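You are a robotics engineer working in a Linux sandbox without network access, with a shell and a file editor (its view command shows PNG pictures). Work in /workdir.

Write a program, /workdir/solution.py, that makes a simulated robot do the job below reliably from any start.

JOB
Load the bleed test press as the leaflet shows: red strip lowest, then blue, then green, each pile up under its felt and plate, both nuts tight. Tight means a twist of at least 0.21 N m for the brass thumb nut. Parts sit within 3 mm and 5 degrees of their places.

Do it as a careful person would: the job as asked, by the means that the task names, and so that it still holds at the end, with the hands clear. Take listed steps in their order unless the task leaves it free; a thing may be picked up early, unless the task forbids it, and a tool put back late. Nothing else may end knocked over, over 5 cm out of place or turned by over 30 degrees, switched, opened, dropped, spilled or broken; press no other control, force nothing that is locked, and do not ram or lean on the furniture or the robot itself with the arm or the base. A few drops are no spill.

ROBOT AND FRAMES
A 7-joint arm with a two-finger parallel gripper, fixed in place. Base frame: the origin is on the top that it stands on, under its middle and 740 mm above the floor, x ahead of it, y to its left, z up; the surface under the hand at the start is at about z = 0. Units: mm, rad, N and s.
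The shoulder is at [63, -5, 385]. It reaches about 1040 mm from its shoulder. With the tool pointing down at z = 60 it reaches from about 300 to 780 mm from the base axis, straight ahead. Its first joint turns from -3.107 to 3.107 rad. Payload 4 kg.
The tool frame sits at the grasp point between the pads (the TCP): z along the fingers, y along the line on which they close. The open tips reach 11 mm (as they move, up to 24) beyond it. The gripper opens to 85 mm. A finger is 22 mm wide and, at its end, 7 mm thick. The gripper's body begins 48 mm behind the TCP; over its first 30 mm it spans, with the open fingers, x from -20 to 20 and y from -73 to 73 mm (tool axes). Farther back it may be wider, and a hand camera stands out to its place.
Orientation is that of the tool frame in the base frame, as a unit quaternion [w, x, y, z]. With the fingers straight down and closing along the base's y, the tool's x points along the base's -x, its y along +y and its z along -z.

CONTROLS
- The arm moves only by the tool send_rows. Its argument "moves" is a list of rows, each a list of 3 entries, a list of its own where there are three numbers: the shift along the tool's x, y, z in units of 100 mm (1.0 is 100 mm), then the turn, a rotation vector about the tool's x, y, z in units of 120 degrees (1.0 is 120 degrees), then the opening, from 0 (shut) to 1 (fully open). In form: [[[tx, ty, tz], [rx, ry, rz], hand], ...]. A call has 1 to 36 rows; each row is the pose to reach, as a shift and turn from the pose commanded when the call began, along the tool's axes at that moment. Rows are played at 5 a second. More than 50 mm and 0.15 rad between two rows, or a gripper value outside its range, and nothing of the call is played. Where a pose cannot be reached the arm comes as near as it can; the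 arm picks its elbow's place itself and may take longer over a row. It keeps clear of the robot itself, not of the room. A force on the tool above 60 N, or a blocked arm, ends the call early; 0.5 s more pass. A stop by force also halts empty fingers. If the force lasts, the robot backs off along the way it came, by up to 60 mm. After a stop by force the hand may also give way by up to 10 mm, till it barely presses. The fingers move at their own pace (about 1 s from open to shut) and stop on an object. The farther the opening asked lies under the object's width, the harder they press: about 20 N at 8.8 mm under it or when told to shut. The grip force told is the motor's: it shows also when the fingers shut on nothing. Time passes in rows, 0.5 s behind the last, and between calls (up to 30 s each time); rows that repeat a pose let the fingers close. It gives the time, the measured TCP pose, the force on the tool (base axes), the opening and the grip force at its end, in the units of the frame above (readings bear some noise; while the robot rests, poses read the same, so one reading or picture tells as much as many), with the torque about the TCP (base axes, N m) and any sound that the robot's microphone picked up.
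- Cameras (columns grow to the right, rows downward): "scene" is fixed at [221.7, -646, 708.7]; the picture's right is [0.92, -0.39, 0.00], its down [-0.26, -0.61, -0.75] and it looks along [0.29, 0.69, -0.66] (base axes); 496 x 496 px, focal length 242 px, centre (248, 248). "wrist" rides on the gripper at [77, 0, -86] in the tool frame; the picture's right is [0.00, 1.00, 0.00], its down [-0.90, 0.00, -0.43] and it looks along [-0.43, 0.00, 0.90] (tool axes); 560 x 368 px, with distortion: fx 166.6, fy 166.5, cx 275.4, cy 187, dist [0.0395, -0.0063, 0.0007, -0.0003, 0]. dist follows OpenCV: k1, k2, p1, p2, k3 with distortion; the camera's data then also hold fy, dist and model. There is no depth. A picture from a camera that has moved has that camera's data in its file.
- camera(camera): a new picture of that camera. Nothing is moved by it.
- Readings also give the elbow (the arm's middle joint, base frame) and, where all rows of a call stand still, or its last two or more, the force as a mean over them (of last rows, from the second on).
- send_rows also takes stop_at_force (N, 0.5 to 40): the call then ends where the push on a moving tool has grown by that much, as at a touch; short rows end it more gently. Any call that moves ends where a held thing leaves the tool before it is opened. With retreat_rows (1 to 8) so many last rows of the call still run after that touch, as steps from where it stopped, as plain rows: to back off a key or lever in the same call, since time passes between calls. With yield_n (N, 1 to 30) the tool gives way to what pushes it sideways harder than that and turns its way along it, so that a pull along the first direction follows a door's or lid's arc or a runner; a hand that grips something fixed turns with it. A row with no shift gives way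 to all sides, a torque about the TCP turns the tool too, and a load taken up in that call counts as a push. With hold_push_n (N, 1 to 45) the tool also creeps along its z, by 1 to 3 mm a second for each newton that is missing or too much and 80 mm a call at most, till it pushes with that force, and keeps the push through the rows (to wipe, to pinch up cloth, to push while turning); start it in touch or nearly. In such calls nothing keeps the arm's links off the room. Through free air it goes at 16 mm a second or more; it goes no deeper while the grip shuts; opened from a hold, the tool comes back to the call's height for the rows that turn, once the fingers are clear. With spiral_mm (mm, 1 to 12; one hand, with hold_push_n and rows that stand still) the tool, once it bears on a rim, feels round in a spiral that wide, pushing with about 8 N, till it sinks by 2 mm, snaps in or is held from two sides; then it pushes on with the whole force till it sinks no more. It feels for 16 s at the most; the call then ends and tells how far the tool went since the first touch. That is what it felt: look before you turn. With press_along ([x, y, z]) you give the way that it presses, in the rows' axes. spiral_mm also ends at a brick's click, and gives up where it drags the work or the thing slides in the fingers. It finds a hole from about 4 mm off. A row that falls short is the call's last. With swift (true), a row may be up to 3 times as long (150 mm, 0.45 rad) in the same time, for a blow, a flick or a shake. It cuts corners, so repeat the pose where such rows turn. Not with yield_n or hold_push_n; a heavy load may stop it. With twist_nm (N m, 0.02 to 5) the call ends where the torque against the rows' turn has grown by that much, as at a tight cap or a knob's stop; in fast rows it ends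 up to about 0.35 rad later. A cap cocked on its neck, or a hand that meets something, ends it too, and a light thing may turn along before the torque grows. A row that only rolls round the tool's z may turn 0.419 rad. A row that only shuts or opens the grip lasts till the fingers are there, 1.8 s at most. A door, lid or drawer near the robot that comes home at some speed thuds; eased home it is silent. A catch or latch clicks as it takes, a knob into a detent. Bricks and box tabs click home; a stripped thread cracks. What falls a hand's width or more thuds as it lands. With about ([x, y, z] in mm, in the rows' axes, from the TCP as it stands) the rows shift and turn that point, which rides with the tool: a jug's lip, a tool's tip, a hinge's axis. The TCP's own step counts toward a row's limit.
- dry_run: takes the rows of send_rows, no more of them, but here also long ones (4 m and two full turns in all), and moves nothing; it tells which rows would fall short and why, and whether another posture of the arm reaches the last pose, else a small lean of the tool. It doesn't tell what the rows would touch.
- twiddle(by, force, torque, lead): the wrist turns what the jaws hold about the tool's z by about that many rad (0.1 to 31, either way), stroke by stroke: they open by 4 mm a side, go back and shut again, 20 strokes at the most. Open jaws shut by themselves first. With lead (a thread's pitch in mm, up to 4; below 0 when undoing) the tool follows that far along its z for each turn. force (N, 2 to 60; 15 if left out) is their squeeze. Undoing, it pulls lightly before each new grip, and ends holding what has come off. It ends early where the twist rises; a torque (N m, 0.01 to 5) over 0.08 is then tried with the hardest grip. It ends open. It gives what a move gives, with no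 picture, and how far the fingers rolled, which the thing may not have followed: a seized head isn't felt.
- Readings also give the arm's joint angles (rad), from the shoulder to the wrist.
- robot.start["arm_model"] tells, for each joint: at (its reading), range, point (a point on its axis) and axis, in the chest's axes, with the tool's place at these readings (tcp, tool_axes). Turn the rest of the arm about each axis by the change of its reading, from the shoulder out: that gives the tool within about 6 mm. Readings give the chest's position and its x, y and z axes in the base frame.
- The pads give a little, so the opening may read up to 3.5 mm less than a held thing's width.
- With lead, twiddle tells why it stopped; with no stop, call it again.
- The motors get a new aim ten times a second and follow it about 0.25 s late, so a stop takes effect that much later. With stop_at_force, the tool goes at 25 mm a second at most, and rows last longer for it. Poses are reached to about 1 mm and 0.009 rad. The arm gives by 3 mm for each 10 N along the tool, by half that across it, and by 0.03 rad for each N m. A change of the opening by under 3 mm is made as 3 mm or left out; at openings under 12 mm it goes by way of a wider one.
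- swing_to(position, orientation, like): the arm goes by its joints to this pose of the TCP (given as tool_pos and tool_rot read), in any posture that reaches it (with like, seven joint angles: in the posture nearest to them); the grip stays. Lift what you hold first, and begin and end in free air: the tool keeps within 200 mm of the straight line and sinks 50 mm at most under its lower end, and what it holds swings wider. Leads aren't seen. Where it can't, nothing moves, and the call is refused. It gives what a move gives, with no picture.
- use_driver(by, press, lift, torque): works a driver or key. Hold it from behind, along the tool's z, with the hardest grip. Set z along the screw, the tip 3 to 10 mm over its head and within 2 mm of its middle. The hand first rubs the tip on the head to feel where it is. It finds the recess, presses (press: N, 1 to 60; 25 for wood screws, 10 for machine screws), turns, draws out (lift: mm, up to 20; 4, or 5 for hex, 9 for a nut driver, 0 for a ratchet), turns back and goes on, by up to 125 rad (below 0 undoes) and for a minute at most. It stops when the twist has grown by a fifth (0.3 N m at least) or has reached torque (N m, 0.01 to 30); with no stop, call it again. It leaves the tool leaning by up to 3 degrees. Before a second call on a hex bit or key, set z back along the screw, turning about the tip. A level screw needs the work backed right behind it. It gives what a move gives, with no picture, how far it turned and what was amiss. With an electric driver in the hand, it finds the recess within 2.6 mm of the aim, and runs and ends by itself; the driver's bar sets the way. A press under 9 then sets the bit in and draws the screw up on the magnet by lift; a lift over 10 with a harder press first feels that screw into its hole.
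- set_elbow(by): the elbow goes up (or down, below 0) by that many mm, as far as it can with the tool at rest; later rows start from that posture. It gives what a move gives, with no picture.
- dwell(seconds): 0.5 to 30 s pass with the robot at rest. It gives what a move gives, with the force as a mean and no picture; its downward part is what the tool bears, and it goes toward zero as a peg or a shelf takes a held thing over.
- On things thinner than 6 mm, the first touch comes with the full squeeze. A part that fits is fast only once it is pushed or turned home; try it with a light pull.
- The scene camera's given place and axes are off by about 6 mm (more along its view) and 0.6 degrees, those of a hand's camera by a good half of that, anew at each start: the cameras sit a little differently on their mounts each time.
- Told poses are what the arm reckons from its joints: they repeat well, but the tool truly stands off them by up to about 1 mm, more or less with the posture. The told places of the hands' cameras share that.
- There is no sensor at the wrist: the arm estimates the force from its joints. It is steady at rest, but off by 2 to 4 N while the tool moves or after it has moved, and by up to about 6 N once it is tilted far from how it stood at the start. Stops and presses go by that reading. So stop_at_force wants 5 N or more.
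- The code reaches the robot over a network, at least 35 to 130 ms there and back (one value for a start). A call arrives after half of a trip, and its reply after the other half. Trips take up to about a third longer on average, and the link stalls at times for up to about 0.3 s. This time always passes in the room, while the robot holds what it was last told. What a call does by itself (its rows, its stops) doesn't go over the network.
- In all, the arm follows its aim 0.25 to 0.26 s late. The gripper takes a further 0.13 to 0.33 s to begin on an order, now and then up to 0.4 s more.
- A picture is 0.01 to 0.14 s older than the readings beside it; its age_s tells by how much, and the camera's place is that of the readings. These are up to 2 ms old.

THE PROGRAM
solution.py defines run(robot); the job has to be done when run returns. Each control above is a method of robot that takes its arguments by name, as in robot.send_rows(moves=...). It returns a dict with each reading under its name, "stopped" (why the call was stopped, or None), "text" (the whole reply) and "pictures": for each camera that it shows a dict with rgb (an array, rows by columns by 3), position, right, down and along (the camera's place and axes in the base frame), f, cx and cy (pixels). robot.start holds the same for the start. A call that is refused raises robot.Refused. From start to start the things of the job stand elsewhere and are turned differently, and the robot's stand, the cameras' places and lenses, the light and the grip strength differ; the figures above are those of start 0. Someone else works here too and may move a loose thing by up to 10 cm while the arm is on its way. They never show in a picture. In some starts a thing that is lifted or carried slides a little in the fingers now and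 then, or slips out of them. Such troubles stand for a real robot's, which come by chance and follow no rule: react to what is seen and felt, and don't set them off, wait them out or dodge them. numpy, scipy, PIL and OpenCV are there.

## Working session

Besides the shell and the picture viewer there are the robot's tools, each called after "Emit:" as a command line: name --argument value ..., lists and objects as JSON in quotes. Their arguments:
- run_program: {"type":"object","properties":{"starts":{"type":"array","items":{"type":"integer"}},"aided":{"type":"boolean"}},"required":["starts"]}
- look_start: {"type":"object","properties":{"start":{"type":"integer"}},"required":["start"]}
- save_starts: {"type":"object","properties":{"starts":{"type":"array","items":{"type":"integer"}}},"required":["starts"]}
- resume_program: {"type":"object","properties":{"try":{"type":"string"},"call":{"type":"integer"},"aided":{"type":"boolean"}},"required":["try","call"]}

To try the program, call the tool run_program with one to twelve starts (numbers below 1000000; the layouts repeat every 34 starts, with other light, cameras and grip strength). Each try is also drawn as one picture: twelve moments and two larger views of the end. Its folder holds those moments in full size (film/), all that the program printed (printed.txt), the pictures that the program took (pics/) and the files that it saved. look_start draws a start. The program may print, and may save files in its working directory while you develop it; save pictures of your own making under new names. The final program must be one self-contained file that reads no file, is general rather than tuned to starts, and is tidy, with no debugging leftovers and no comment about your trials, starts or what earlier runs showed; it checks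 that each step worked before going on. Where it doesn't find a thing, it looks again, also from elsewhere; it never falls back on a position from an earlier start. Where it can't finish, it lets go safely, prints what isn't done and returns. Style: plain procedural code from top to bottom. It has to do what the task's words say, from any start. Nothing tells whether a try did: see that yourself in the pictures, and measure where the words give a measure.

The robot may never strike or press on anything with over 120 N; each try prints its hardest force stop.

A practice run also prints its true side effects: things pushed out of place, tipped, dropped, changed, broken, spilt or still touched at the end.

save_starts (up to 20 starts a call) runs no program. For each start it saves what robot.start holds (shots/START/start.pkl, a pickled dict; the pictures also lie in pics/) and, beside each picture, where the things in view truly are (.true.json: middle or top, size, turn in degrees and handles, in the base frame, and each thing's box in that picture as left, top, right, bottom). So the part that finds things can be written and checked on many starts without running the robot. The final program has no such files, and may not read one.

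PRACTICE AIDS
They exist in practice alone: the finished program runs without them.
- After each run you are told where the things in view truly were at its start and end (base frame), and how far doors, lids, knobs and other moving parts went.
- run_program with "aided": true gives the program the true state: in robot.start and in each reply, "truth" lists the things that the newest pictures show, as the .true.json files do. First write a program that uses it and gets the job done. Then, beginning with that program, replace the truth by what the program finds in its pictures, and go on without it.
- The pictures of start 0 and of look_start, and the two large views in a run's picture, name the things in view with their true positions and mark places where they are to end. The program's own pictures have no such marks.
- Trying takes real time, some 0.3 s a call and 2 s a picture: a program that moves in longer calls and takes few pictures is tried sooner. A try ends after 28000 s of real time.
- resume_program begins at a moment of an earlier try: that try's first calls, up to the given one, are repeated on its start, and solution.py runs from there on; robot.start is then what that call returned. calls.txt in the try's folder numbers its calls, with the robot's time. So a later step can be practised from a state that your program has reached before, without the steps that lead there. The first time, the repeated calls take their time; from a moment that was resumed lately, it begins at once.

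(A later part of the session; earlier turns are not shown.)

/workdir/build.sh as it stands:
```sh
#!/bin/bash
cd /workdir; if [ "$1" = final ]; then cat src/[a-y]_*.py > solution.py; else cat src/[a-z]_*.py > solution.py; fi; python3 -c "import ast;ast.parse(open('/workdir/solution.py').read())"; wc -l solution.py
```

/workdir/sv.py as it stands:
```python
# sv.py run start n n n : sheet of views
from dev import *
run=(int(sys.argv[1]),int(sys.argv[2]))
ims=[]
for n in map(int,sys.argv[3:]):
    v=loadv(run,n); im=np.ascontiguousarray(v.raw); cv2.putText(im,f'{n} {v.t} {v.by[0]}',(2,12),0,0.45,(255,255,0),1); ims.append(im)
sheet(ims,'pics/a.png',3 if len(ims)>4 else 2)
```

```bash
cd /workdir && python3 sv.py 45 135 0 1 2 4 5 8; cat runs/045_start135/log.txt | head -40; cat runs/045_start135/printed.txt
```

```text
   1.2   spot green strip 0.64(604,132)
   1.2   spot plate 0.28(189,171)
  23.5   fit fit fingers v 0 (-4.7 0.3 3.7 y-0.5 t0.0) s1.00 m1.00 
  23.5   spot press 0.24(237,208) 0.19(267,332)
  23.5   fit fit press v 3 (430.6 249.0 0.0 y-0.8 t0.0) s0.15 m0.15 err[0.6 -1.0 z0.0 y-0.8] tilt 0
  41.9   fit fit press v 7 (429.5 249.4 0.0 y-0.1 t0.0) s0.47 m0.47 err[-0.5 -0.6 z0.0 y-0.1] tilt 0
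  41.9   leaflet (456.5 549.3 0.0 y1.9 t0.0) [([459.0, 548.0, 133.0], 3.0)] eye [ 83.4   0.2 -88.4]
  60.9   spot bar 0.68(510,381) 0.42(670,277) 0.10(546,441) 0.09(620,253)
  60.9   spot blue strip 0.77(651,278) 0.46(529,378) 0.13(451,354) 0.04(543,418)
  60.9   spot felt 0.76(771,238) 0.73(745,164) 0.59(721,90) 0.43(297,240) 0.40(237,266) 0.38(273,140)
  60.9   spot green strip 0.77(603,132) 0.03(569,106) 0.02(643,156) 0.00(277,178)
  60.9   spot nut 0.61(402,71) 0.60(420,151) 0.20(574,149) 0.16(250,-134) 0.16(276,-136)
  60.9   spot plate 0.21(612,129) 0.06(574,89) 0.04(508,375) 0.03(622,71) 0.01(434,411) 0.01(544,435)
  60.9   spot red strip 0.71(627,204) 0.13(481,-215) 0.07(457,-133) 0.04(343,-101)
  78.0 PLAN red strip cost 9 lean -0 along 0 side 0 (627.6 204.0 17.0 y160.0 t0.0)
  81.8   fit fit red strip v 11 (630.7 204.6 17.0 y161.6 t0.0) s0.69 m0.69 err[0.4 -0.5 z-0.5 y0.6] tilt 0
  81.8 PLAN red strip cost 9 lean -0 along 0 side 0 (630.7 204.6 17.0 y161.6 t0.0)
  85.0   fit fit red strip v 12 (631.7 203.6 17.0 y161.4 t0.0) s0.62 m0.62 err[-0.7 0.2 z-0.5 y0.4] tilt 0
  97.1 PICK red strip True op 40.0 grip 18.0 tip -1.1
 100.1   fit fit red strip v 13 (428.1 131.1 130.9 y-0.2 t0.7) s1.00 m1.00 err[-0.0 0.1 z-0.6 y-0.2] tilt 0
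 100.1   fit fit red strip v 13 (428.7 131.2 131.9 y-0.1 t1.6) s0.50 m0.50 err[0.5 0.2 z0.4 y-0.1] tilt 0
 100.1   fit fit red strip v 13 (427.2 131.1 129.7 y-0.3 t0.6) s1.00 m1.00 err[-0.7 0.1 z-1.8 y-0.3] tilt 0
 100.1   hold (428.1 131.1 130.9 y-0.1 t0.7) err[-0.0 0.1 z-0.6 y-0.1] tilt 0 tip -0.4 op 40.0
 100.1   fit fit press v 13 (429.9 249.6 0.0 y-0.3 t0.0) s0.41 m0.41 err[-0.0 -0.4 z0.0 y-0.3] tilt 0
 118.6 PUT red strip True
 118.6   fit fit red strip v 14 (431.0 249.6 18.0 y0.5 t0.0) s0.83 m0.83 err[1.0 -0.4 z-0.5 y0.5] tilt 0
 118.6 PLAN felt cost 13 lean -8 along -0 side -20 (771.6 238.0 17.0 y160.0 t0.0)
 118.6 PLAN felt cost 3 lean -0 along 0 side -20 (745.6 164.0 17.0 y160.0 t0.0)
 118.6 PLAN felt cost 1 lean -0 along 0 side 0 (721.6 90.0 17.0 y160.0 t0.0)
 121.0 PLAN felt cost 1 lean -0 along 0 side 0 (721.6 90.0 17.0 y160.0 t0.0)
 124.4   fit fit felt v 15 (722.3 90.1 17.0 y161.9 t0.0) s0.75 m0.75 err[0.7 0.1 z0.0 y0.9] tilt 0
 124.4 PLAN felt cost 1 lean -0 along 0 side 0 (722.3 90.1 17.0 y161.9 t0.0)
 127.0   fit fit felt v 16 (723.1 90.2 17.0 y161.2 t0.0) s1.00 m1.00 err[0.0 -0.2 z0.0 y0.2] tilt 0
 138.2 PICK felt True op 40.0 grip 18.2 tip -3.7
 142.1   fit fit felt v 17 (429.2 131.1 132.4 y-0.5 t0.9) s0.88 m0.16 err[0.2 0.1 z0.4 y0.5] tilt 0
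 142.1   fit fit felt v 17 (429.4 131.0 132.7 y-0.5 t0.7) s0.88 m0.16 err[0.4 0.0 z0.7 y0.5] tilt 0
 142.1   fit fit felt v 17 (429.4 131.0 132.7 y-0.5 t0.7) s0.88 m0.16 err[0.4 0.0 z0.7 y0.5] tilt 0
 142.1   hold (429.2 131.2 132.4 y-0.3 t0.9) err[0.2 0.2 z0.4 y0.7] tilt 0 tip -3.7 op 40.0
 142.1   fit fit press v 17 (429.6 248.7 0.0 y-0.3 t0.0) s0.73 m0.73 err[-0.4 -1.3 z0.0 y-0.3] tilt 0
 142.1   fit fit red strip v 17 (429.1 249.2 18.0 y0.6 t0.0) s0.71 m0.71 err[-0.9 -0.8 z-0.5 y0.6] tilt 0
Not done: plate, blue strip, felt, plate, green strip, felt, plate, bar, tightening the nuts. Reason: a plate was not found.
t=193
```

View /workdir/pics/a.png

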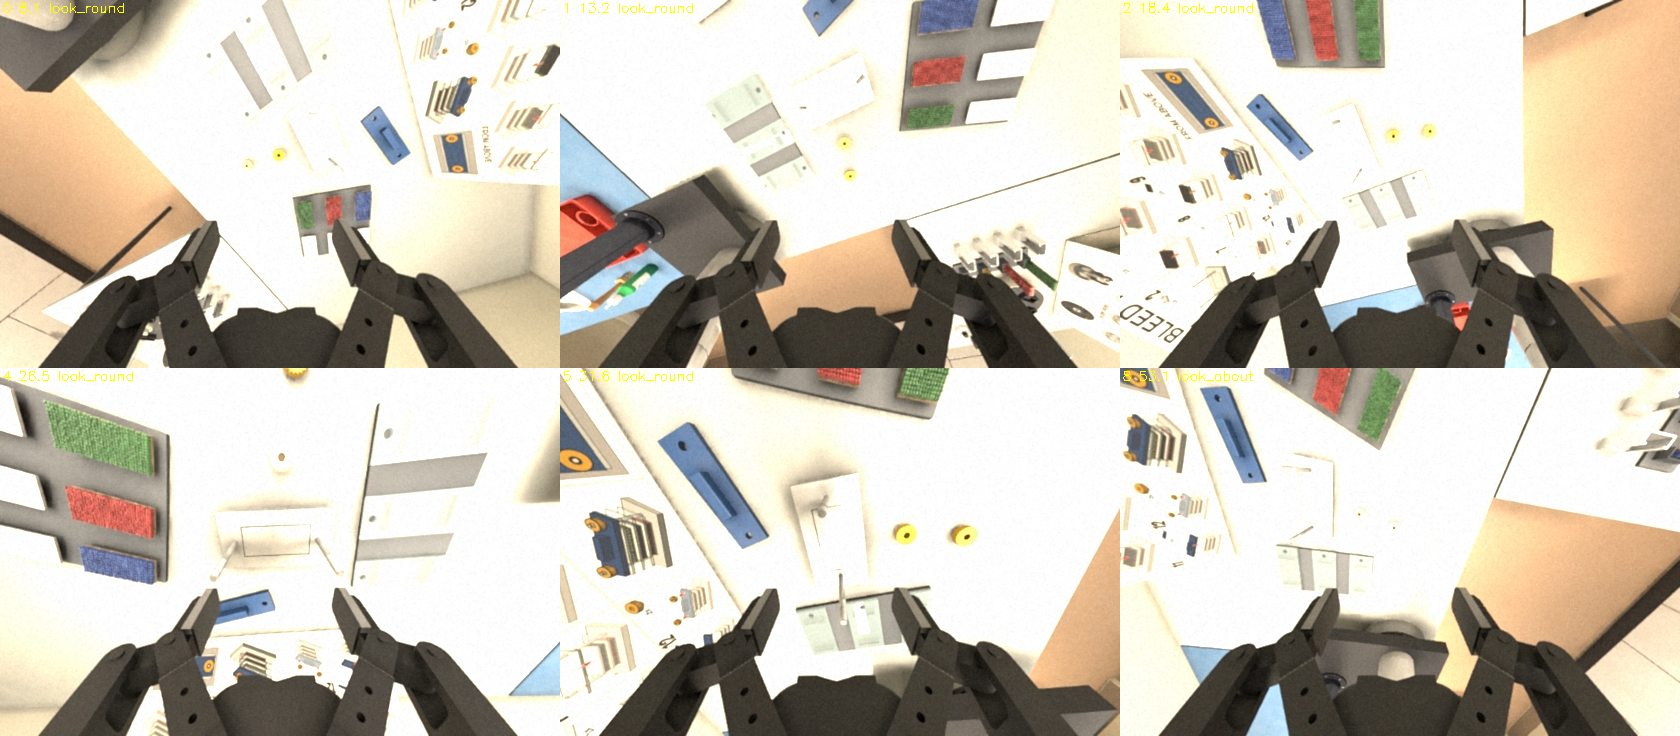

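```bash
cd /workdir && ./build.sh
```

```text
1500 solution.py
```

Emit:
run_program --starts '[401,406,412,413,414,415,416,417,418,419,420,421]' --aided true

```text
start 401: the program ran to its end; ended at 1519 s after 756 calls; force stops 0; side effects: none; picture: runs/051_start401/film.png
truly, at the start (base frame, mm): red carpet strip middle [600.0, 268.0, 23.0], turned -12.0 degrees; white felt pad middle [706.0, 166.0, 19.0], turned -12.0 degrees; clear press plate middle [199.0, 181.0, 20.0], turned 21.0 degrees; blue carpet strip middle [616.0, 344.0, 23.0], turned -12.0 degrees; white felt pad middle [722.0, 243.0, 19.0], turned -12.0 degrees; clear press plate middle [166.0, 265.0, 20.0], turned 21.0 degrees; green carpet strip middle [585.0, 191.0, 23.0], turned -12.0 degrees; white felt pad middle [738.0, 319.0, 19.0], turned -12.0 degrees; clear press plate middle [133.0, 349.0, 20.0], turned 21.0 degrees; blue pressure bar middle [392.0, 386.0, 13.0], turned 11.0 degrees; brass thumb nut middle [436.0, 24.0, 8.0], turned 0.0 degrees; brass thumb nut middle [356.0, 146.0, 8.0], turned -132.0 degrees; plate board middle [166.0, 265.0, 9.0], turned 21.0 degrees; leaflet middle [436.0, 549.0, 133.0], turned 3.0 degrees; bleed test press middle [380.0, 250.0, 55.0], turned 0.0 degrees
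truly, at the end (base frame, mm): white felt pad middle [380.0, 250.0, 31.0], turned 0.0 degrees; clear press plate middle [380.0, 249.0, 75.0], turned 0.0 degrees; blue carpet strip middle [380.0, 249.0, 43.0], turned 1.0 degrees; clear press plate middle [379.0, 249.0, 55.0], turned 0.0 degrees; clear press plate middle [380.0, 249.0, 35.0], turned 0.0 degrees; blue pressure bar middle [380.0, 250.0, 91.0], turned 0.0 degrees; brass thumb nut middle [438.0, 250.0, 95.0], turned -58.0 degrees; brass thumb nut middle [322.0, 249.0, 96.0], turned 147.0 degrees; bleed test press middle [380.0, 250.0, 55.0], turned 0.0 degrees; plate board middle [166.0, 265.0, 9.0], turned 21.0 degrees; leaflet middle [436.0, 549.0, 133.0], turned 3.0 degrees; specimen board middle [661.0, 255.0, 9.0], turned -12.0 degrees
The press is loaded and both nuts are tight.
t=1519 felt@174 nut@543 nut@604

start 406: the program ran to its end; ended at 1157 s after 633 calls; force stops 0; side effects: none; picture: runs/051_start406/film.png
truly, at the start (base frame, mm): red carpet strip middle [638.0, 199.0, 23.0], turned 25.0 degrees; white felt pad middle [783.0, 180.0, 19.0], turned 25.0 degrees; clear press plate middle [199.0, 123.0, 20.0], turned -4.0 degrees; blue carpet strip middle [605.0, 270.0, 23.0], turned 25.0 degrees; white felt pad middle [750.0, 251.0, 19.0], turned 25.0 degrees; clear press plate middle [206.0, 213.0, 20.0], turned -4.0 degrees; green carpet strip middle [670.0, 128.0, 23.0], turned 25.0 degrees; white felt pad middle [718.0, 322.0, 19.0], turned 25.0 degrees; clear press plate middle [213.0, 303.0, 20.0], turned -4.0 degrees; blue pressure bar middle [387.0, 364.0, 13.0], turned -29.0 degrees; brass thumb nut middle [336.0, 119.0, 8.0], turned -62.0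 degrees; brass thumb nut middle [411.0, 73.0, 8.0], turned -85.0 degrees; leaflet middle [382.0, 540.0, 133.0], turned -1.0 degrees; bleed test press middle [430.0, 250.0, 55.0], turned 0.0 degrees; plate board middle [206.0, 213.0, 9.0], turned -4.0 degrees
truly, at the end (base frame, mm): red carpet strip middle [429.0, 250.0, 23.0], turned 0.0 degrees; clear press plate middle [429.0, 250.0, 75.0], turned 0.0 degrees; blue carpet strip middle [429.0, 250.0, 43.0], turned 0.0 degrees; clear press plate middle [429.0, 250.0, 55.0], turned 0.0 degrees; green carpet strip middle [429.0, 250.0, 63.0], turned 0.0 degrees; clear press plate middle [430.0, 250.0, 35.0], turned 0.0 degrees; blue pressure bar middle [429.0, 250.0, 90.0], turned 0.0 degrees; brass thumb nut middle [488.0, 250.0, 95.0], turned -165.0 degrees; brass thumb nut middle [372.0, 250.0, 95.0], turned -175.0 degrees; bleed test press middle [430.0, 250.0, 55.0], turned 0.0 degrees; plate board middle [206.0, 213.0, 9.0], turned -4.0 degrees; leaflet middle [382.0, 540.0, 133.0], turned -1.0 degrees; specimen board middle [694.0, 225.0, 9.0], turned 25.0 degrees
The press is loaded and both nuts are tight.
t=1156 blue strip@242

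start 412: the program ran to its end; ended at 1076 s after 618 calls; force stops 0; side effects: none; picture: runs/051_start412/film.png
truly, at the start (base frame, mm): red carpet strip middle [220.0, 623.0, 23.0], turned 102.0 degrees; white felt pad middle [270.0, 761.0, 19.0], turned 102.0 degrees; clear press plate middle [328.0, 169.0, 20.0], turned 67.0 degrees; blue carpet strip middle [144.0, 607.0, 23.0], turned 102.0 degrees; white felt pad middle [194.0, 745.0, 19.0], turned 102.0 degrees; clear press plate middle [245.0, 203.0, 20.0], turned 67.0 degrees; green carpet strip middle [296.0, 640.0, 23.0], turned 102.0 degrees; white felt pad middle [118.0, 728.0, 19.0], turned 102.0 degrees; clear press plate middle [162.0, 238.0, 20.0], turned 67.0 degrees; blue pressure bar middle [34.0, 596.0, 13.0], turned -95.0 degrees; plate board middle [245.0, 203.0, 9.0], turned 67.0 degrees; bleed test press middle [200.0, 430.0, 55.0], turned 90.0 degrees
truly, at the end (base frame, mm): clear press plate middle [200.0, 429.0, 35.0], turned 90.0 degrees; blue carpet strip middle [199.0, 430.0, 43.0], turned 90.0 degrees; white felt pad middle [199.0, 430.0, 51.0], turned 90.0 degrees; clear press plate middle [200.0, 429.0, 55.0], turned 90.0 degrees; green carpet strip middle [199.0, 429.0, 63.0], turned 90.0 degrees; clear press plate middle [200.0, 430.0, 75.0], turned 90.0 degrees; blue pressure bar middle [200.0, 430.0, 90.0], turned -90.0 degrees; brass thumb nut middle [200.0, 372.0, 95.0], turned 33.0 degrees; brass thumb nut middle [200.0, 488.0, 95.0], turned 171.0 degrees; bleed test press middle [200.0, 430.0, 55.0], turned 90.0 degrees; plate board middle [245.0, 203.0, 9.0], turned 67.0 degrees; leaflet middle [-114.0, 471.0, 133.0], turned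 92.0 degrees; specimen board middle [207.0, 684.0, 9.0], turned 102.0 degrees
The press is loaded and both nuts are tight.
t=1075

start 413: the program ran to its end; ended at 1055 s after 610 calls; force stops 0; side effects: none; picture: runs/051_start413/film.png
truly, at the start (base frame, mm): red carpet strip middle [550.0, 311.0, 23.0], turned 50.0 degrees; white felt pad middle [689.0, 356.0, 19.0], turned 50.0 degrees; clear press plate middle [323.0, -19.0, 20.0], turned 43.0 degrees; blue carpet strip middle [490.0, 361.0, 23.0], turned 50.0 degrees; white felt pad middle [629.0, 406.0, 19.0], turned 50.0 degrees; clear press plate middle [261.0, 46.0, 20.0], turned 43.0 degrees; green carpet strip middle [610.0, 261.0, 23.0], turned 50.0 degrees; white felt pad middle [569.0, 456.0, 19.0], turned 50.0 degrees; clear press plate middle [200.0, 112.0, 20.0], turned 43.0 degrees; blue pressure bar middle [690.0, 80.0, 13.0], turned -34.0 degrees; brass thumb nut middle [415.0, -51.0, 8.0], turned 148.0 degrees; brass thumb nut middle [501.0, 9.0, 8.0], turned -18.0 degrees; bleed test press middle [445.0, 163.0, 55.0], turned 45.0 degrees; specimen board middle [590.0, 359.0, 9.0], turned 50.0 degrees; plate board middle [261.0, 46.0, 9.0], turned 43.0 degrees
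truly, at the end (base frame, mm): clear press plate middle [445.0, 161.0, 35.0], turned 45.0 degrees; clear press plate middle [445.0, 162.0, 55.0], turned 45.0 degrees; white felt pad middle [444.0, 162.0, 31.0], turned 46.0 degrees; clear press plate middle [444.0, 162.0, 75.0], turned 45.0 degrees; blue pressure bar middle [445.0, 163.0, 90.0], turned 46.0 degrees; brass thumb nut middle [404.0, 121.0, 95.0], turned 130.0 degrees; brass thumb nut middle [486.0, 204.0, 95.0], turned -51.0 degrees; bleed test press middle [445.0, 162.0, 55.0], turned 45.0 degrees; plate board middle [261.0, 46.0, 9.0], turned 43.0 degrees; leaflet middle [263.0, 432.0, 133.0], turned 45.0 degrees; specimen board middle [590.0, 359.0, 9.0], turned 50.0 degrees
The press is loaded and both nuts are tight.
t=1055

start 414: the program ran to its end; ended at 1024 s after 592 calls; force stops 0; side effects: none; picture: runs/051_start414/film.png
truly, at the start (base frame, mm): red carpet strip middle [638.0, -66.0, 23.0], turned -9.0 degrees; white felt pad middle [748.0, -162.0, 19.0], turned -9.0 degrees; clear press plate middle [185.0, -236.0, 20.0], turned -6.0 degrees; blue carpet strip middle [650.0, 11.0, 23.0], turned -9.0 degrees; white felt pad middle [760.0, -85.0, 19.0], turned -9.0 degrees; clear press plate middle [194.0, -146.0, 20.0], turned -6.0 degrees; green carpet strip middle [626.0, -143.0, 23.0], turned -9.0 degrees; white felt pad middle [773.0, -8.0, 19.0], turned -9.0 degrees; clear press plate middle [204.0, -57.0, 20.0], turned -6.0 degrees; blue pressure bar middle [394.0, 25.0, 13.0], turned -14.0 degrees; brass thumb nut middle [578.0, -349.0, 8.0], turned 74.0 degrees; brass thumb nut middle [422.0, -340.0, 8.0], turned -156.0 degrees; bleed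 test press middle [430.0, -100.0, 55.0], turned 0.0 degrees; plate board middle [194.0, -146.0, 9.0], turned -6.0 degrees
truly, at the end (base frame, mm): red carpet strip middle [430.0, -99.0, 23.0], turned 0.0 degrees; white felt pad middle [430.0, -99.0, 71.0], turned 0.0 degrees; clear press plate middle [429.0, -99.0, 35.0], turned 0.0 degrees; blue carpet strip middle [430.0, -100.0, 43.0], turned 0.0 degrees; white felt pad middle [428.0, -99.0, 31.0], turned -1.0 degrees; clear press plate middle [430.0, -99.0, 55.0], turned 0.0 degrees; green carpet strip middle [431.0, -100.0, 63.0], turned 0.0 degrees; white felt pad middle [429.0, -99.0, 51.0], turned 0.0 degrees; clear press plate middle [430.0, -100.0, 75.0], turned -1.0 degrees; blue pressure bar middle [430.0, -99.0, 91.0], turned 0.0 degrees; brass thumb nut middle [488.0, -100.0, 96.0], turned 47.0 degrees; brass thumb nut middle [372.0, -100.0, 95.0], turned 173.0 degrees; bleed test press middle [430.0, -100.0, 55.0], turned 0.0 degrees; plate board middle [194.0, -146.0, 9.0], turned -6.0 degrees; leaflet middle [464.0, 198.0, 133.0], turned -6.0 degrees; specimen board middle [699.0, -75.0, 9.0], turned -9.0 degrees
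The press is loaded and both nuts are tight.
t=1023

start 415: the program ran to its end; ended at 1142 s after 643 calls; force stops 0; side effects: none; picture: runs/051_start415/film.png
truly, at the start (base frame, mm): red carpet strip middle [642.0, 143.0, 23.0], turned 16.0 degrees; white felt pad middle [782.0, 102.0, 19.0], turned 16.0 degrees; clear press plate middle [206.0, 140.0, 20.0], turned 12.0 degrees; blue carpet strip middle [621.0, 218.0, 23.0], turned 16.0 degrees; white felt pad middle [761.0, 177.0, 19.0], turned 16.0 degrees; clear press plate middle [187.0, 228.0, 20.0], turned 12.0 degrees; green carpet strip middle [663.0, 68.0, 23.0], turned 16.0 degrees; white felt pad middle [740.0, 252.0, 19.0], turned 16.0 degrees; clear press plate middle [168.0, 316.0, 20.0], turned 12.0 degrees; blue pressure bar middle [447.0, 340.0, 13.0], turned 16.0 degrees; brass thumb nut middle [469.0, 64.0, 8.0], turned -96.0 degrees; brass thumb nut middle [350.0, 24.0, 8.0], turned 170.0 degrees; bleed test press middle [430.0, 200.0, 55.0], turned 0.0 degrees; specimen board middle [701.0, 160.0, 9.0], turned 16.0 degrees
truly, at the end (base frame, mm): clear press plate middle [430.0, 199.0, 75.0], turned 0.0 degrees; blue carpet strip middle [430.0, 200.0, 43.0], turned 0.0 degrees; clear press plate middle [430.0, 200.0, 55.0], turned 0.0 degrees; white felt pad middle [430.0, 200.0, 51.0], turned 0.0 degrees; clear press plate middle [430.0, 200.0, 35.0], turned 0.0 degrees; blue pressure bar middle [430.0, 201.0, 90.0], turned 0.0 degrees; brass thumb nut middle [372.0, 200.0, 95.0], turned -179.0 degrees; brass thumb nut middle [488.0, 200.0, 95.0], turned 84.0 degrees; bleed test press middle [430.0, 200.0, 55.0], turned 0.0 degrees; plate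 board middle [187.0, 228.0, 9.0], turned 12.0 degrees; leaflet middle [470.0, 510.0, 133.0], turned 2.0 degrees; specimen board middle [701.0, 160.0, 9.0], turned 16.0 degrees
The press is loaded and both nuts are tight.
t=1142 bar@458

start 416: the program ran to its end; ended at 1193 s after 662 calls; force stops 0; side effects: none; picture: runs/051_start416/film.png
truly, at the start (base frame, mm): red carpet strip middle [306.0, 340.0, 23.0], turned -154.0 degrees; white felt pad middle [160.0, 357.0, 19.0], turned -154.0 degrees; clear press plate middle [778.0, 425.0, 20.0], turned 160.0 degrees; blue carpet strip middle [340.0, 270.0, 23.0], turned -154.0 degrees; white felt pad middle [194.0, 286.0, 19.0], turned -154.0 degrees; clear press plate middle [747.0, 340.0, 20.0], turned 160.0 degrees; green carpet strip middle [272.0, 411.0, 23.0], turned -154.0 degrees; white felt pad middle [228.0, 216.0, 19.0], turned -154.0 degrees; clear press plate middle [715.0, 256.0, 20.0], turned 160.0 degrees; blue pressure bar middle [509.0, 106.0, 13.0], turned 153.0 degrees; brass thumb nut middle [573.0, 481.0, 8.0], turned -44.0 degrees; brass thumb nut middle [465.0, 413.0, 8.0], turned 176.0 degrees; leaflet middle [563.0, -66.0, 133.0], turned 179.0 degrees; bleed test press middle [520.0, 250.0, 55.0], turned 180.0 degrees
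truly, at the end (base frame, mm): red carpet strip middle [520.0, 250.0, 23.0], turned -180.0 degrees; white felt pad middle [520.0, 250.0, 51.0], turned 180.0 degrees; clear press plate middle [520.0, 250.0, 75.0], turned -180.0 degrees; blue carpet strip middle [521.0, 250.0, 43.0], turned -180.0 degrees; white felt pad middle [519.0, 249.0, 31.0], turned -180.0 degrees; clear press plate middle [520.0, 250.0, 55.0], turned -180.0 degrees; green carpet strip middle [520.0, 250.0, 63.0], turned 180.0 degrees; white felt pad middle [519.0, 250.0, 71.0], turned -180.0 degrees; clear press plate middle [520.0, 250.0, 35.0], turned -180.0 degrees; blue pressure bar middle [519.0, 250.0, 90.0], turned 180.0 degrees; brass thumb nut middle [462.0, 250.0, 95.0], turned -150.0 degrees; brass thumb nut middle [578.0, 250.0, 95.0], turned -28.0 degrees; bleed test press middle [520.0, 250.0, 55.0], turned 180.0 degrees; specimen board middle [250.0, 313.0, 9.0], turned -154.0 degrees; leaflet middle [563.0, -66.0, 133.0], turned 179.0 degrees; plate board middle [747.0, 340.0, 9.0], turned 160.0 degrees
The press is loaded and both nuts are tight.
t=1192 plate@344

start 417: the program ran to its end; ended at 1156 s after 640 calls; force stops 0; side effects: none; picture: runs/051_start417/film.png
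truly, at the start (base frame, mm): red carpet strip middle [641.0, 175.0, 23.0], turned 8.0 degrees; white felt pad middle [775.0, 116.0, 19.0], turned 8.0 degrees; clear press plate middle [207.0, 40.0, 20.0], turned -7.0 degrees; blue carpet strip middle [630.0, 252.0, 23.0], turned 8.0 degrees; white felt pad middle [764.0, 193.0, 19.0], turned 8.0 degrees; clear press plate middle [219.0, 129.0, 20.0], turned -7.0 degrees; green carpet strip middle [652.0, 98.0, 23.0], turned 8.0 degrees; white felt pad middle [753.0, 270.0, 19.0], turned 8.0 degrees; clear press plate middle [230.0, 218.0, 20.0], turned -7.0 degrees; blue pressure bar middle [405.0, 264.0, 13.0], turned 2.0 degrees; brass thumb nut middle [610.0, -94.0, 8.0], turned -30.0 degrees; brass thumb nut middle [440.0, 26.0, 8.0], turned -108.0 degrees; leaflet middle [489.0, 425.0, 133.0], turned -1.0 degrees; bleed test press middle [430.0, 150.0, 55.0], turned 0.0 degrees; specimen board middle [703.0, 184.0, 9.0], turned 8.0 degrees; plate board middle [219.0, 129.0, 9.0], turned -7.0 degrees
truly, at the end (base frame, mm): red carpet strip middle [430.0, 149.0, 23.0], turned 0.0 degrees; clear press plate middle [430.0, 150.0, 75.0], turned 0.0 degrees; blue carpet strip middle [431.0, 150.0, 43.0], turned 0.0 degrees; white felt pad middle [430.0, 149.0, 51.0], turned 0.0 degrees; clear press plate middle [429.0, 149.0, 55.0], turned 0.0 degrees; green carpet strip middle [430.0, 149.0, 63.0], turned 0.0 degrees; clear press plate middle [430.0, 150.0, 35.0], turned 0.0 degrees; blue pressure bar middle [430.0, 150.0, 90.0], turned 0.0 degrees; brass thumb nut middle [372.0, 149.0, 95.0], turned -119.0 degrees; brass thumb nut middle [488.0, 149.0, 95.0], turned 179.0 degrees; bleed test press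 middle [430.0, 149.0, 55.0], turned 0.0 degrees; plate board middle [219.0, 129.0, 9.0], turned -7.0 degrees; leaflet middle [489.0, 425.0, 133.0], turned -1.0 degrees; specimen board middle [703.0, 184.0, 9.0], turned 8.0 degrees
The press is loaded and both nuts are tight.
t=1155

start 418: the program ran to its end; ended at 1153 s after 639 calls; force stops 0; side effects: none; picture: runs/051_start418/film.png
truly, at the start (base frame, mm): red carpet strip middle [589.0, 131.0, 23.0], turned 27.0 degrees; white felt pad middle [735.0, 119.0, 19.0], turned 27.0 degrees; clear press plate middle [173.0, 142.0, 20.0], turned -3.0 degrees; blue carpet strip middle [553.0, 200.0, 23.0], turned 27.0 degrees; white felt pad middle [699.0, 188.0, 19.0], turned 27.0 degrees; clear press plate middle [178.0, 232.0, 20.0], turned -3.0 degrees; green carpet strip middle [625.0, 61.0, 23.0], turned 27.0 degrees; white felt pad middle [663.0, 257.0, 19.0], turned 27.0 degrees; clear press plate middle [183.0, 322.0, 20.0], turned -3.0 degrees; blue pressure bar middle [346.0, 312.0, 13.0], turned -17.0 degrees; brass thumb nut middle [341.0, 103.0, 8.0], turned 107.0 degrees; brass thumb nut middle [245.0, 67.0, 8.0], turned -95.0 degrees; strip holder middle [578.0, -360.0, 33.0], turned -90.0 degrees; strip holder middle [636.0, -360.0, 33.0], turned -90.0 degrees; blue fade strip middle [578.0, -465.0, 56.0], turned -90.0 degrees; strip holder middle [694.0, -360.0, 33.0], turned -90.0 degrees
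truly, at the end (base frame, mm): clear press plate middle [381.0, 200.0, 75.0], turned 1.0 degrees; blue carpet strip middle [381.0, 200.0, 43.0], turned 1.0 degrees; clear press plate middle [380.0, 200.0, 55.0], turned 1.0 degrees; green carpet strip middle [381.0, 200.0, 63.0], turned 1.0 degrees; clear press plate middle [380.0, 200.0, 35.0], turned 0.0 degrees; blue pressure bar middle [379.0, 200.0, 91.0], turned 1.0 degrees; brass thumb nut middle [438.0, 200.0, 95.0], turned 99.0 degrees; brass thumb nut middle [322.0, 199.0, 95.0], turned -135.0 degrees; bleed test press middle [380.0, 200.0, 55.0], turned 0.0 degrees; plate board middle [178.0, 232.0, 9.0], turned -3.0 degrees; leaflet middle [302.0, 499.0, 133.0], turned -1.0 degrees; specimen board middle [644.0, 159.0, 9.0], turned 27.0 degrees
The press is loaded and both nuts are tight.
t=1153

start 419: the program ran to its end; ended at 1459 s after 727 calls; force stops 0; side effects: none; picture: runs/051_start419/film.png
truly, at the start (base frame, mm): red carpet strip middle [602.0, 177.0, 23.0], turned -2.0 degrees; white felt pad middle [724.0, 96.0, 19.0], turned -2.0 degrees; clear press plate middle [212.0, 133.0, 20.0], turned 10.0 degrees; blue carpet strip middle [605.0, 255.0, 23.0], turned -2.0 degrees; white felt pad middle [726.0, 174.0, 19.0], turned -2.0 degrees; clear press plate middle [195.0, 221.0, 20.0], turned 10.0 degrees; green carpet strip middle [600.0, 99.0, 23.0], turned -2.0 degrees; white felt pad middle [728.0, 252.0, 19.0], turned -2.0 degrees; clear press plate middle [179.0, 310.0, 20.0], turned 10.0 degrees; blue pressure bar middle [460.0, 338.0, 13.0], turned 4.0 degrees; brass thumb nut middle [435.0, 121.0, 8.0], turned 178.0 degrees; brass thumb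 nut middle [342.0, 360.0, 8.0], turned -155.0 degrees; bleed test press middle [430.0, 250.0, 55.0], turned 0.0 degrees; leaflet middle [440.0, 550.0, 133.0], turned -5.0 degrees; specimen board middle [664.0, 176.0, 9.0], turned -2.0 degrees; plate board middle [195.0, 221.0, 9.0], turned 10.0 degrees
truly, at the end (base frame, mm): clear press plate middle [430.0, 249.0, 75.0], turned 0.0 degrees; blue carpet strip middle [431.0, 250.0, 43.0], turned 0.0 degrees; clear press plate middle [430.0, 250.0, 55.0], turned 1.0 degrees; green carpet strip middle [430.0, 250.0, 63.0], turned 1.0 degrees; clear press plate middle [430.0, 250.0, 35.0], turned 0.0 degrees; blue pressure bar middle [430.0, 251.0, 90.0], turned 0.0 degrees; brass thumb nut middle [372.0, 250.0, 96.0], turned 105.0 degrees; brass thumb nut middle [488.0, 251.0, 95.0], turned 19.0 degrees; bleed test press middle [430.0, 250.0, 55.0], turned 0.0 degrees; plate board middle [195.0, 221.0, 9.0], turned 10.0 degrees; leaflet middle [440.0, 550.0, 133.0], turned -5.0 degrees; specimen board middle [664.0, 176.0, 9.0], turned -2.0 degrees
The press is loaded and both nuts are tight.
t=1458 bar@449

start 420: the program ran to its end; ended at 1437 s after 735 calls; force stops 0; side effects: none; picture: runs/051_start420/film.png
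truly, at the start (base frame, mm): red carpet strip middle [46.0, -396.0, 23.0], turned 144.0 degrees; white felt pad middle [-9.0, -261.0, 19.0], turned 144.0 degrees; clear press plate middle [433.0, -615.0, 20.0], turned 152.0 degrees; blue carpet strip middle [1.0, -460.0, 23.0], turned 144.0 degrees; white felt pad middle [-54.0, -324.0, 19.0], turned 144.0 degrees; clear press plate middle [390.0, -695.0, 20.0], turned 152.0 degrees; green carpet strip middle [92.0, -333.0, 23.0], turned 144.0 degrees; white felt pad middle [-100.0, -387.0, 19.0], turned 144.0 degrees; clear press plate middle [348.0, -774.0, 20.0], turned 152.0 degrees; blue pressure bar middle [108.0, -646.0, 13.0], turned 143.0 degrees; brass thumb nut middle [239.0, -299.0, 8.0], turned -73.0 degrees; brass thumb nut middle [263.0, -417.0, 8.0], turned 68.0 degrees; bleed test press middle [191.0, -544.0, 55.0], turned 135.0 degrees; specimen board middle [-4.0, -360.0, 9.0], turned 144.0 degrees
truly, at the end (base frame, mm): clear press plate middle [191.0, -544.0, 35.0], turned 135.0 degrees; clear press plate middle [191.0, -544.0, 55.0], turned 134.0 degrees; green carpet strip middle [192.0, -544.0, 63.0], turned 135.0 degrees; clear press plate middle [191.0, -544.0, 75.0], turned 135.0 degrees; blue pressure bar middle [190.0, -544.0, 91.0], turned 135.0 degrees; brass thumb nut middle [150.0, -503.0, 95.0], turned -118.0 degrees; brass thumb nut middle [232.0, -585.0, 96.0], turned 31.0 degrees; bleed test press middle [191.0, -544.0, 55.0], turned 135.0 degrees; plate board middle [390.0, -695.0, 9.0], turned 152.0 degrees; leaflet middle [-57.0, -723.0, 133.0], turned 135.0 degrees; specimen board middle [-4.0, -360.0, 9.0], turned 144.0 degrees
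The press is loaded and both nuts are tight.
t=1436 plate@366

start 421: the program ran to its end; ended at 1135 s after 652 calls; force stops 0; side effects: none; picture: runs/051_start421/film.png
truly, at the start (base frame, mm): red carpet strip middle [351.0, 124.0, 23.0], turned -142.0 degrees; white felt pad middle [205.0, 110.0, 19.0], turned -142.0 degrees; clear press plate middle [584.0, 444.0, 20.0], turned -119.0 degrees; blue carpet strip middle [399.0, 63.0, 23.0], turned -142.0 degrees; white felt pad middle [253.0, 48.0, 19.0], turned -142.0 degrees; clear press plate middle [663.0, 400.0, 20.0], turned -119.0 degrees; green carpet strip middle [303.0, 186.0, 23.0], turned -142.0 degrees; white felt pad middle [301.0, -14.0, 19.0], turned -142.0 degrees; clear press plate middle [742.0, 356.0, 20.0], turned -119.0 degrees; blue pressure bar middle [584.0, 51.0, 13.0], turned -123.0 degrees; brass thumb nut middle [409.0, 321.0, 8.0], turned 148.0 degrees; brass thumb nut middle [418.0, 233.0, 8.0], turned -109.0 degrees; leaflet middle [780.0, 19.0, 133.0], turned -134.0 degrees; specimen board middle [302.0, 86.0, 9.0], turned -142.0 degrees; bleed test press middle [545.0, 191.0, 55.0], turned -135.0 degrees
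truly, at the end (base frame, mm): red carpet strip middle [545.0, 191.0, 23.0], turned -135.0 degrees; clear press plate middle [545.0, 191.0, 35.0], turned -135.0 degrees; blue carpet strip middle [545.0, 191.0, 43.0], turned -135.0 degrees; white felt pad middle [543.0, 191.0, 51.0], turned -135.0 degrees; clear press plate middle [544.0, 192.0, 55.0], turned -135.0 degrees; green carpet strip middle [545.0, 192.0, 63.0], turned -135.0 degrees; clear press plate middle [545.0, 191.0, 75.0], turned -135.0 degrees; blue pressure bar middle [546.0, 191.0, 91.0], turned -135.0 degrees; brass thumb nut middle [503.0, 150.0, 95.0], turned 102.0 degrees; brass thumb nut middle [585.0, 232.0, 95.0], turned -162.0 degrees; bleed test press middle [544.0, 191.0, 55.0], turned -135.0 degrees; specimen board middle [302.0, 86.0, 9.0], turned -142.0 degrees; leaflet middle [780.0, 19.0, 133.0], turned -134.0 degrees; plate board middle [663.0, 400.0, 9.0], turned -119.0 degrees
The press is loaded and both nuts are tight.
t=1134 plate@453
```

```bash
cd /workdir; python3 rel.py 51; python3 drops.py 51; grep -h "TW\|NUT " runs/051_start401/log.txt | cut -c1-130 | sed 's/q \[.*\] (/(/'
```

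```text
401 red 24 v14(-1 0 y0) felt31 v18(0 0 y0) blue43 v29(0 -1 y0) felt51 v33(1 -1 y-1) gree63 v40(0 -1 y0) felt71 v79(0 -1 y0)
406 red 24 v14(-1 -1 y0) felt31 v18(0 -1 y0) blue43 v25(2 -1 y0) blue43 v33(0 0 y0) felt51 v37(0 0 y0) gree63 v44(-1 0 y0) felt71 v62(-1 -1 y0)
412 red 24 v14(-0 0 y0) felt31 v18(1 0 y0) blue43 v25(-0 1 y0) felt51 v29(-0 1 y0) gree63 v36(-1 0 y0) felt71 v54(-1 0 y0)
413 red 24 v14(0 -1 y0) felt31 v18(-1 -1 y1) blue43 v25(0 -1 y0) felt51 v29(0 0 y0) gree63 v36(-1 -1 y0) felt71 v54(0 0 y1)
414 red 24 v14(0 0 y0) felt31 v18(-2 0 y0) blue43 v25(0 -1 y0) felt51 v29(-1 0 y0) gree63 v36(0 0 y0) felt71 v54(-1 0 y0)
415 red 24 v14(-1 0 y0) felt31 v18(0 0 y0) blue43 v25(0 0 y0) felt51 v30(1 0 y0) gree63 v37(-1 -1 y0) felt70 v64(-1 0 y0) felt71 v65(-1 0 y0)
416 red 24 v14(0 0 y0) felt31 v18(0 1 y0) blue43 v25(-1 0 y0) felt51 v29(0 0 y0) gree63 v47(0 0 y0) felt71 v65(1 -0 y0)
417 red 24 v14(0 0 y0) felt31 v18(0 1 y0) blue43 v25(2 0 y0) felt51 v29(1 0 y0) gree63 v36(0 -1 y0) felt71 v54(0 1 y0)
418 red 24 v14(1 0 y0) felt31 v18(-1 0 y0) blue43 v25(1 0 y0) felt51 v29(0 0 y0) gree63 v36(1 0 y0) felt71 v54(0 0 y0)
419 red 24 v14(-1 0 y0) felt31 v18(0 -1 y0) blue43 v25(1 -1 y0) felt51 v29(0 -1 y0) gree63 v36(0 0 y1) felt71 v64(-1 -1 y0)
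420 red 24 v14(-1 -1 y0) felt31 v18(-0 0 y0) blue43 v25(-1 -1 y0) felt51 v29(1 -1 y0) gree63 v47(-1 -1 y0) felt71 v65(-0 0 y0)
421 red 24 v14(-0 0 y0) felt31 v18(-1 -1 y0) blue43 v25(-0 0 y0) felt51 v29(1 -1 y0) gree63 v36(-1 -1 y0) felt71 v65(-1 -1 y0)
401 t174 real felt z29t0/0 OK
401 t543 real nut z0t0/0 nopick z0t0/0 OK
406 t242 real blue z38t0/0 OK
415 t458 real bar z0t0/0 OK
416 t344 real plate z17t0/0 TOP OK
419 t449 real bar z0t0/0 OK
420 t366 real plate z17t0/0 TOP OK
421 t453 real plate z17t0/0 TOP OK
 991.8   TW : 0.995 strokes: 1  th 12
1003.3   TW : 0.995 strokes: 1  th 12
1014.0   TW : 0.995 strokes: 1  th 12
1016.6 NUT 58.0 0.26 False ([(96.0, 6.0)], [0.0])
1031.1   TW : 0.995 strokes: 1  th 12
1041.8   TW : 0.995 strokes: 1  th 12
1052.2   TW : 0.995 strokes: 1  th 12
1054.8 NUT -58.0 0.26 False ([(96.0, -174.0)], [0.0])
1072.9   TW : 0.995 strokes: 1  th 12
1084.4   TW : 0.995 strokes: 1  th 12
1102.7   TW : 0.367 strokes: 2 sto ASKED th -19
1104.3 NUT 58.0 0.26 True ([(96.0, -53.0)], [0.0])
1120.4   TW : 0.995 strokes: 1  th 12
1136.4   TW : 0.035 strokes: 2 sto ASKED th -43
1137.7 NUT -58.0 0.26 True ([(96.0, 149.0)], [0.0])
1152.7   TW : 0.995 strokes: 1  th 12
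1164.3   TW : 0.995 strokes: 1  th 12
1175.8   TW : 0.995 strokes: 1  th 12
1178.4 NUT 58.0 0.33 False ([(96.0, -55.0)], [0.0])
1202.4   TW : 0.995 strokes: 2  th 10
1213.9   TW : 0.995 strokes: 1  th 12
1233.4   TW : 0.995 strokes: 2  th 11
1236.0 NUT -58.0 0.33 False ([(96.0, 147.0)], [0.0])
1254.0   TW : 0.995 strokes: 1  th 12
1265.8   TW : 0.995 strokes: 1  th 12
1277.5   TW : 0.995 strokes: 1  th 12
1280.3 NUT 58.0 0.26 False ([(96.0, -56.0)], [0.0])
1300.6   TW : 0.035 strokes: 2 sto ASKED th -39
1301.6 NUT -58.0 0.26 True ([(96.0, 147.0)], [0.0])
1316.2   TW : 0.995 strokes: 1  th 12
1327.9   TW : 0.995 strokes: 1  th 12
1339.6   TW : 0.995 strokes: 1  th 12
1342.4 NUT 58.0 0.26 False ([(96.0, -57.0)], [0.0])
1363.0   TW : 0.035 strokes: 2 sto ASKED th -40
1364.5 NUT -58.0 0.26 True ([(96.0, 147.0)], [0.0])
1384.7   TW : 0.035 strokes: 2 sto ASKED th -45
1386.0 NUT 58.0 0.26 True ([(96.0, -58.0)], [0.0])
1409.3   TW : 0.995 strokes: 2  th 14
1428.4   TW : 0.995 strokes: 2  th 15
1447.9   TW : 0.995 strokes: 2  th 15
1450.7 NUT -58.0 0.26 False ([(96.0, 146.0)], [0.0])
1466.3   TW : 0.995 strokes: 1  th 11
1478.0   TW : 0.995 strokes: 1  th 12
1494.0   TW : 0.035 strokes: 2 sto ASKED th -41
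1495.3 NUT 58.0 0.26 True ([(95.0, -58.0)], [0.0])
1516.4   TW : 0.017 strokes: 2 sto ASKED th -39
1517.9 NUT -58.0 0.26 True ([(96.0, 147.0)], [0.0])
```

```bash
cd /workdir && for s in 419 420; do echo $s; grep -h "TW\|NUT " runs/051_start$s/log.txt | cut -c1-130 | sed 's/q \[.*\] (/(/'; done
```

```text
419
 879.8   TW : 0.995 strokes: 1  th 12
 891.0   TW : 0.995 strokes: 1  th 12
 901.7   TW : 0.995 strokes: 1  th 12
 904.4 NUT 58.0 0.26 False ([(96.0, 156.0)], [0.0])
 918.5   TW : 0.995 strokes: 1  th 12
 929.0   TW : 0.995 strokes: 1  th 12
 940.5   TW : 0.995 strokes: 1  th 12
 943.2 NUT -58.0 0.26 False ([(96.0, 156.0)], [0.0])
 959.0   TW : 0.995 strokes: 1  th 11
 970.7   TW : 0.995 strokes: 1  th 12
 986.7   TW : 0.297 strokes: 2 sto ASKED th -29
 987.9 NUT 58.0 0.26 True ([(95.0, 40.0)], [0.0])
1010.0   TW : 0.628 strokes: 2 sto ASKED th -39
1011.5 NUT -58.0 0.26 True ([(96.0, 115.0)], [0.0])
1026.2   TW : 0.995 strokes: 1  th 12
1037.0   TW : 0.995 strokes: 1  th 11
1048.7   TW : 0.995 strokes: 1  th 12
1051.6 NUT 58.0 0.33 False ([(95.0, 15.0)], [0.0])
1067.0   TW : 0.995 strokes: 1  th 12
1085.7   TW : 0.995 strokes: 2  th 11
1097.4   TW : 0.995 strokes: 1  th 12
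1100.0 NUT -58.0 0.33 False ([(96.0, 109.0)], [0.0])
1115.7   TW : 0.995 strokes: 1  th 11
1135.2   TW : 0.995 strokes: 2  th 16
1153.5   TW : 0.995 strokes: 2  th 15
1156.2 NUT 58.0 0.26 False ([(95.0, 19.0)], [0.0])
1179.2   TW : 0.995 strokes: 2  th 13
1190.3   TW : 0.995 strokes: 1  th 12
1206.7   TW : 0.192 strokes: 2 sto ASKED th -28
1208.0 NUT -58.0 0.26 True ([(96.0, 107.0)], [0.0])
1232.2   TW : 0.995 strokes: 2  th 15
1251.2   TW : 0.995 strokes: 2  th 15
1262.6   TW : 0.995 strokes: 1  th 11
1265.2 NUT 58.0 0.26 False ([(95.0, 20.0)], [0.0])
1280.5   TW : 0.995 strokes: 1  th 12
1300.3   TW : 0.995 strokes: 2  th 24
1319.5   TW : 0.995 strokes: 2  th 19
1322.5 NUT -58.0 0.26 False ([(96.0, 106.0)], [0.0])
1337.2   TW : 0.995 strokes: 1  th 12
1348.2   TW : 0.995 strokes: 1  th 12
1366.9   TW : 0.995 strokes: 2  th 14
1369.7 NUT 58.0 0.26 False ([(95.0, 20.0)], [0.0])
1390.4   TW : 0.279 strokes: 2 sto ASKED th -28
1391.7 NUT -58.0 0.26 True ([(96.0, 105.0)], [0.0])
1415.5   TW : 0.995 strokes: 2  th 16
1432.6   TW : 0.192 strokes: 2 sto ASKED th -30
1433.8 NUT 58.0 0.26 True ([(95.0, 19.0)], [0.0])
1455.6   TW : 0.297 strokes: 2 sto ASKED th -30
1456.7 NUT -58.0 0.26 True ([(96.0, 105.0)], [0.0])
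420
 978.1   TW : 0.995 strokes: 1  th 12
 988.4   TW : 0.995 strokes: 1  th 12
1000.1   TW : 0.995 strokes: 1  th 12
1002.9 NUT 58.0 0.26 False ([(96.0, -69.0)], [135.0])
1017.6   TW : 0.995 strokes: 1  th 12
1028.1   TW : 0.995 strokes: 1  th 12
1038.5   TW : 0.995 strokes: 1  th 12
1041.3 NUT -58.0 0.26 False ([(96.0, 81.0)], [135.0])
1058.1   TW : 0.995 strokes: 1  th 12
1071.8   TW : 0.995 strokes: 1  th 12
1088.0   TW : 0.175 strokes: 2 sto ASKED th -35
1089.5 NUT 58.0 0.26 True ([(96.0, -114.0)], [135.0])
1108.7   TW : 0.995 strokes: 1  th 12
1126.8   TW : 0.628 strokes: 2 sto ASKED th -1
1129.0 NUT -58.0 0.26 True ([(96.0, 35.0)], [135.0])
1144.5   TW : 0.995 strokes: 1  th 12
1155.7   TW : 0.995 strokes: 1  th 12
1167.2   TW : 0.995 strokes: 1  th 12
1169.9 NUT 58.0 0.33 False ([(96.0, -115.0)], [135.0])
1186.5   TW : 0.995 strokes: 1  th 12
1199.2   TW : 0.995 strokes: 1  th 12
1212.9   TW : 0.995 strokes: 1  th 12
1215.7 NUT -58.0 0.33 False ([(96.0, 33.0)], [135.0])
1242.2   TW : 0.995 strokes: 2  th 14
1262.6   TW : 0.995 strokes: 2  th 15
1282.0   TW : 0.995 strokes: 2  th 15
1284.8 NUT 58.0 0.26 False ([(95.0, -117.0)], [135.0])
1308.6   TW : 0.995 strokes: 2  th 16
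1328.4   TW : 0.995 strokes: 2  th 24
1345.5   TW : 0.035 strokes: 2 sto ASKED th -30
1346.7 NUT -58.0 0.26 True ([(96.0, 31.0)], [135.0])
1371.7   TW : 0.995 strokes: 2  th 16
1391.7   TW : 0.995 strokes: 2  th 22
1410.4   TW : 0.646 strokes: 2 sto ASKED th 0
1412.7 NUT 58.0 0.26 True ([(95.0, -118.0)], [135.0])
1434.2   TW : 0.017 strokes: 2 sto ASKED th -30
1435.4 NUT -58.0 0.26 True ([(96.0, 31.0)], [135.0])
```

```bash
cd /workdir && python3 - <<'E'
import glob,re,numpy as np
rows={}
for f in sorted(glob.glob('runs/0[3-5]*_start*/log.txt')):
    t=open(f).read()
    g=[float(x) for x in re.findall(r'PICK .* True .* grip (\S+)',t)]
    n=re.findall(r'NUT \S+ (\S+) (True|False)',t)
    if not g or not n: continue
    rows[f.split('/')[1]]=(np.median(g),t.count('TW :'),''.join(('T' if b=='True' else 'f') if a!='0.33' else ('+' if b=='True' else '-') for a,b in n))
R=sorted(rows.items(),key=lambda kv:kv[1][0])
print(len(R))
for k,v in R[:28]+R[-8:]: print(k,*v)
print(np.percentile([v[0] for k,v in R],[0,5,25,50,75,95,100]))
E
```

```text
56
051_start420 17.9 27 ffTT--fTTT
046_start136 18.5 18 ffTT--TT
038_start134 18.6 27 ffTfTT--fTTT
051_start419 18.799999999999997 35 ffTT--fTfffTTT
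046_start143 19.3 24 ffTT-+fTTT
038_start130 19.6 19 ffTT--TT
046_start126 20.200000000000003 14 ffTT++TT
051_start401 20.299999999999997 33 ffTT--fTfTTfTT
046_start129 22.0 12 ffTT++TT
038_start131 23.049999999999997 20 ffTT-+TfTT
051_start418 23.35 16 ffTT++TT
046_start125 23.8 13 ffTT++TT
038_start128 24.3 23 ffTfTT--TT
033_start116 24.55 13 ffTT++TT
033_start119 24.6 18 ffTT++TT
032_start111 24.95 23 ffTT++fTTT
038_start124 26.3 14 ffTT+-TT
033_start122 26.5 15 ffTT++TT
031_start53 26.65 17 ffTT+-TT
033_start123 27.1 16 ffTT-+TT
032_start108 27.549999999999997 14 ffTT++TT
032_start103 27.75 13 ffTT++TT
033_start118 27.9 19 ffTT++TfTT
032_start100 28.25 13 ffTT++TT
051_start414 28.45 12 ffTT++TT
051_start421 28.5 12 ffTT++TT
032_start109 28.9 14 ffTT++TT
032_start104 29.4 19 ffTT++TT
033_start114 34.7 13 ffTT++TT
038_start133 34.7 14 ffTT++TT
051_start413 34.85 12 ffTT++TT
051_start412 35.1 12 ffTT++TT
032_start106 37.6 12 ffTT++TT
046_start141 37.8 12 ffTT++TT
051_start417 38.45 16 ffTT++TT
033_start120 38.6 12 ffTT++TT
[17.9    18.75   24.5875 29.55   32.5125 37.65   38.6   ]
```

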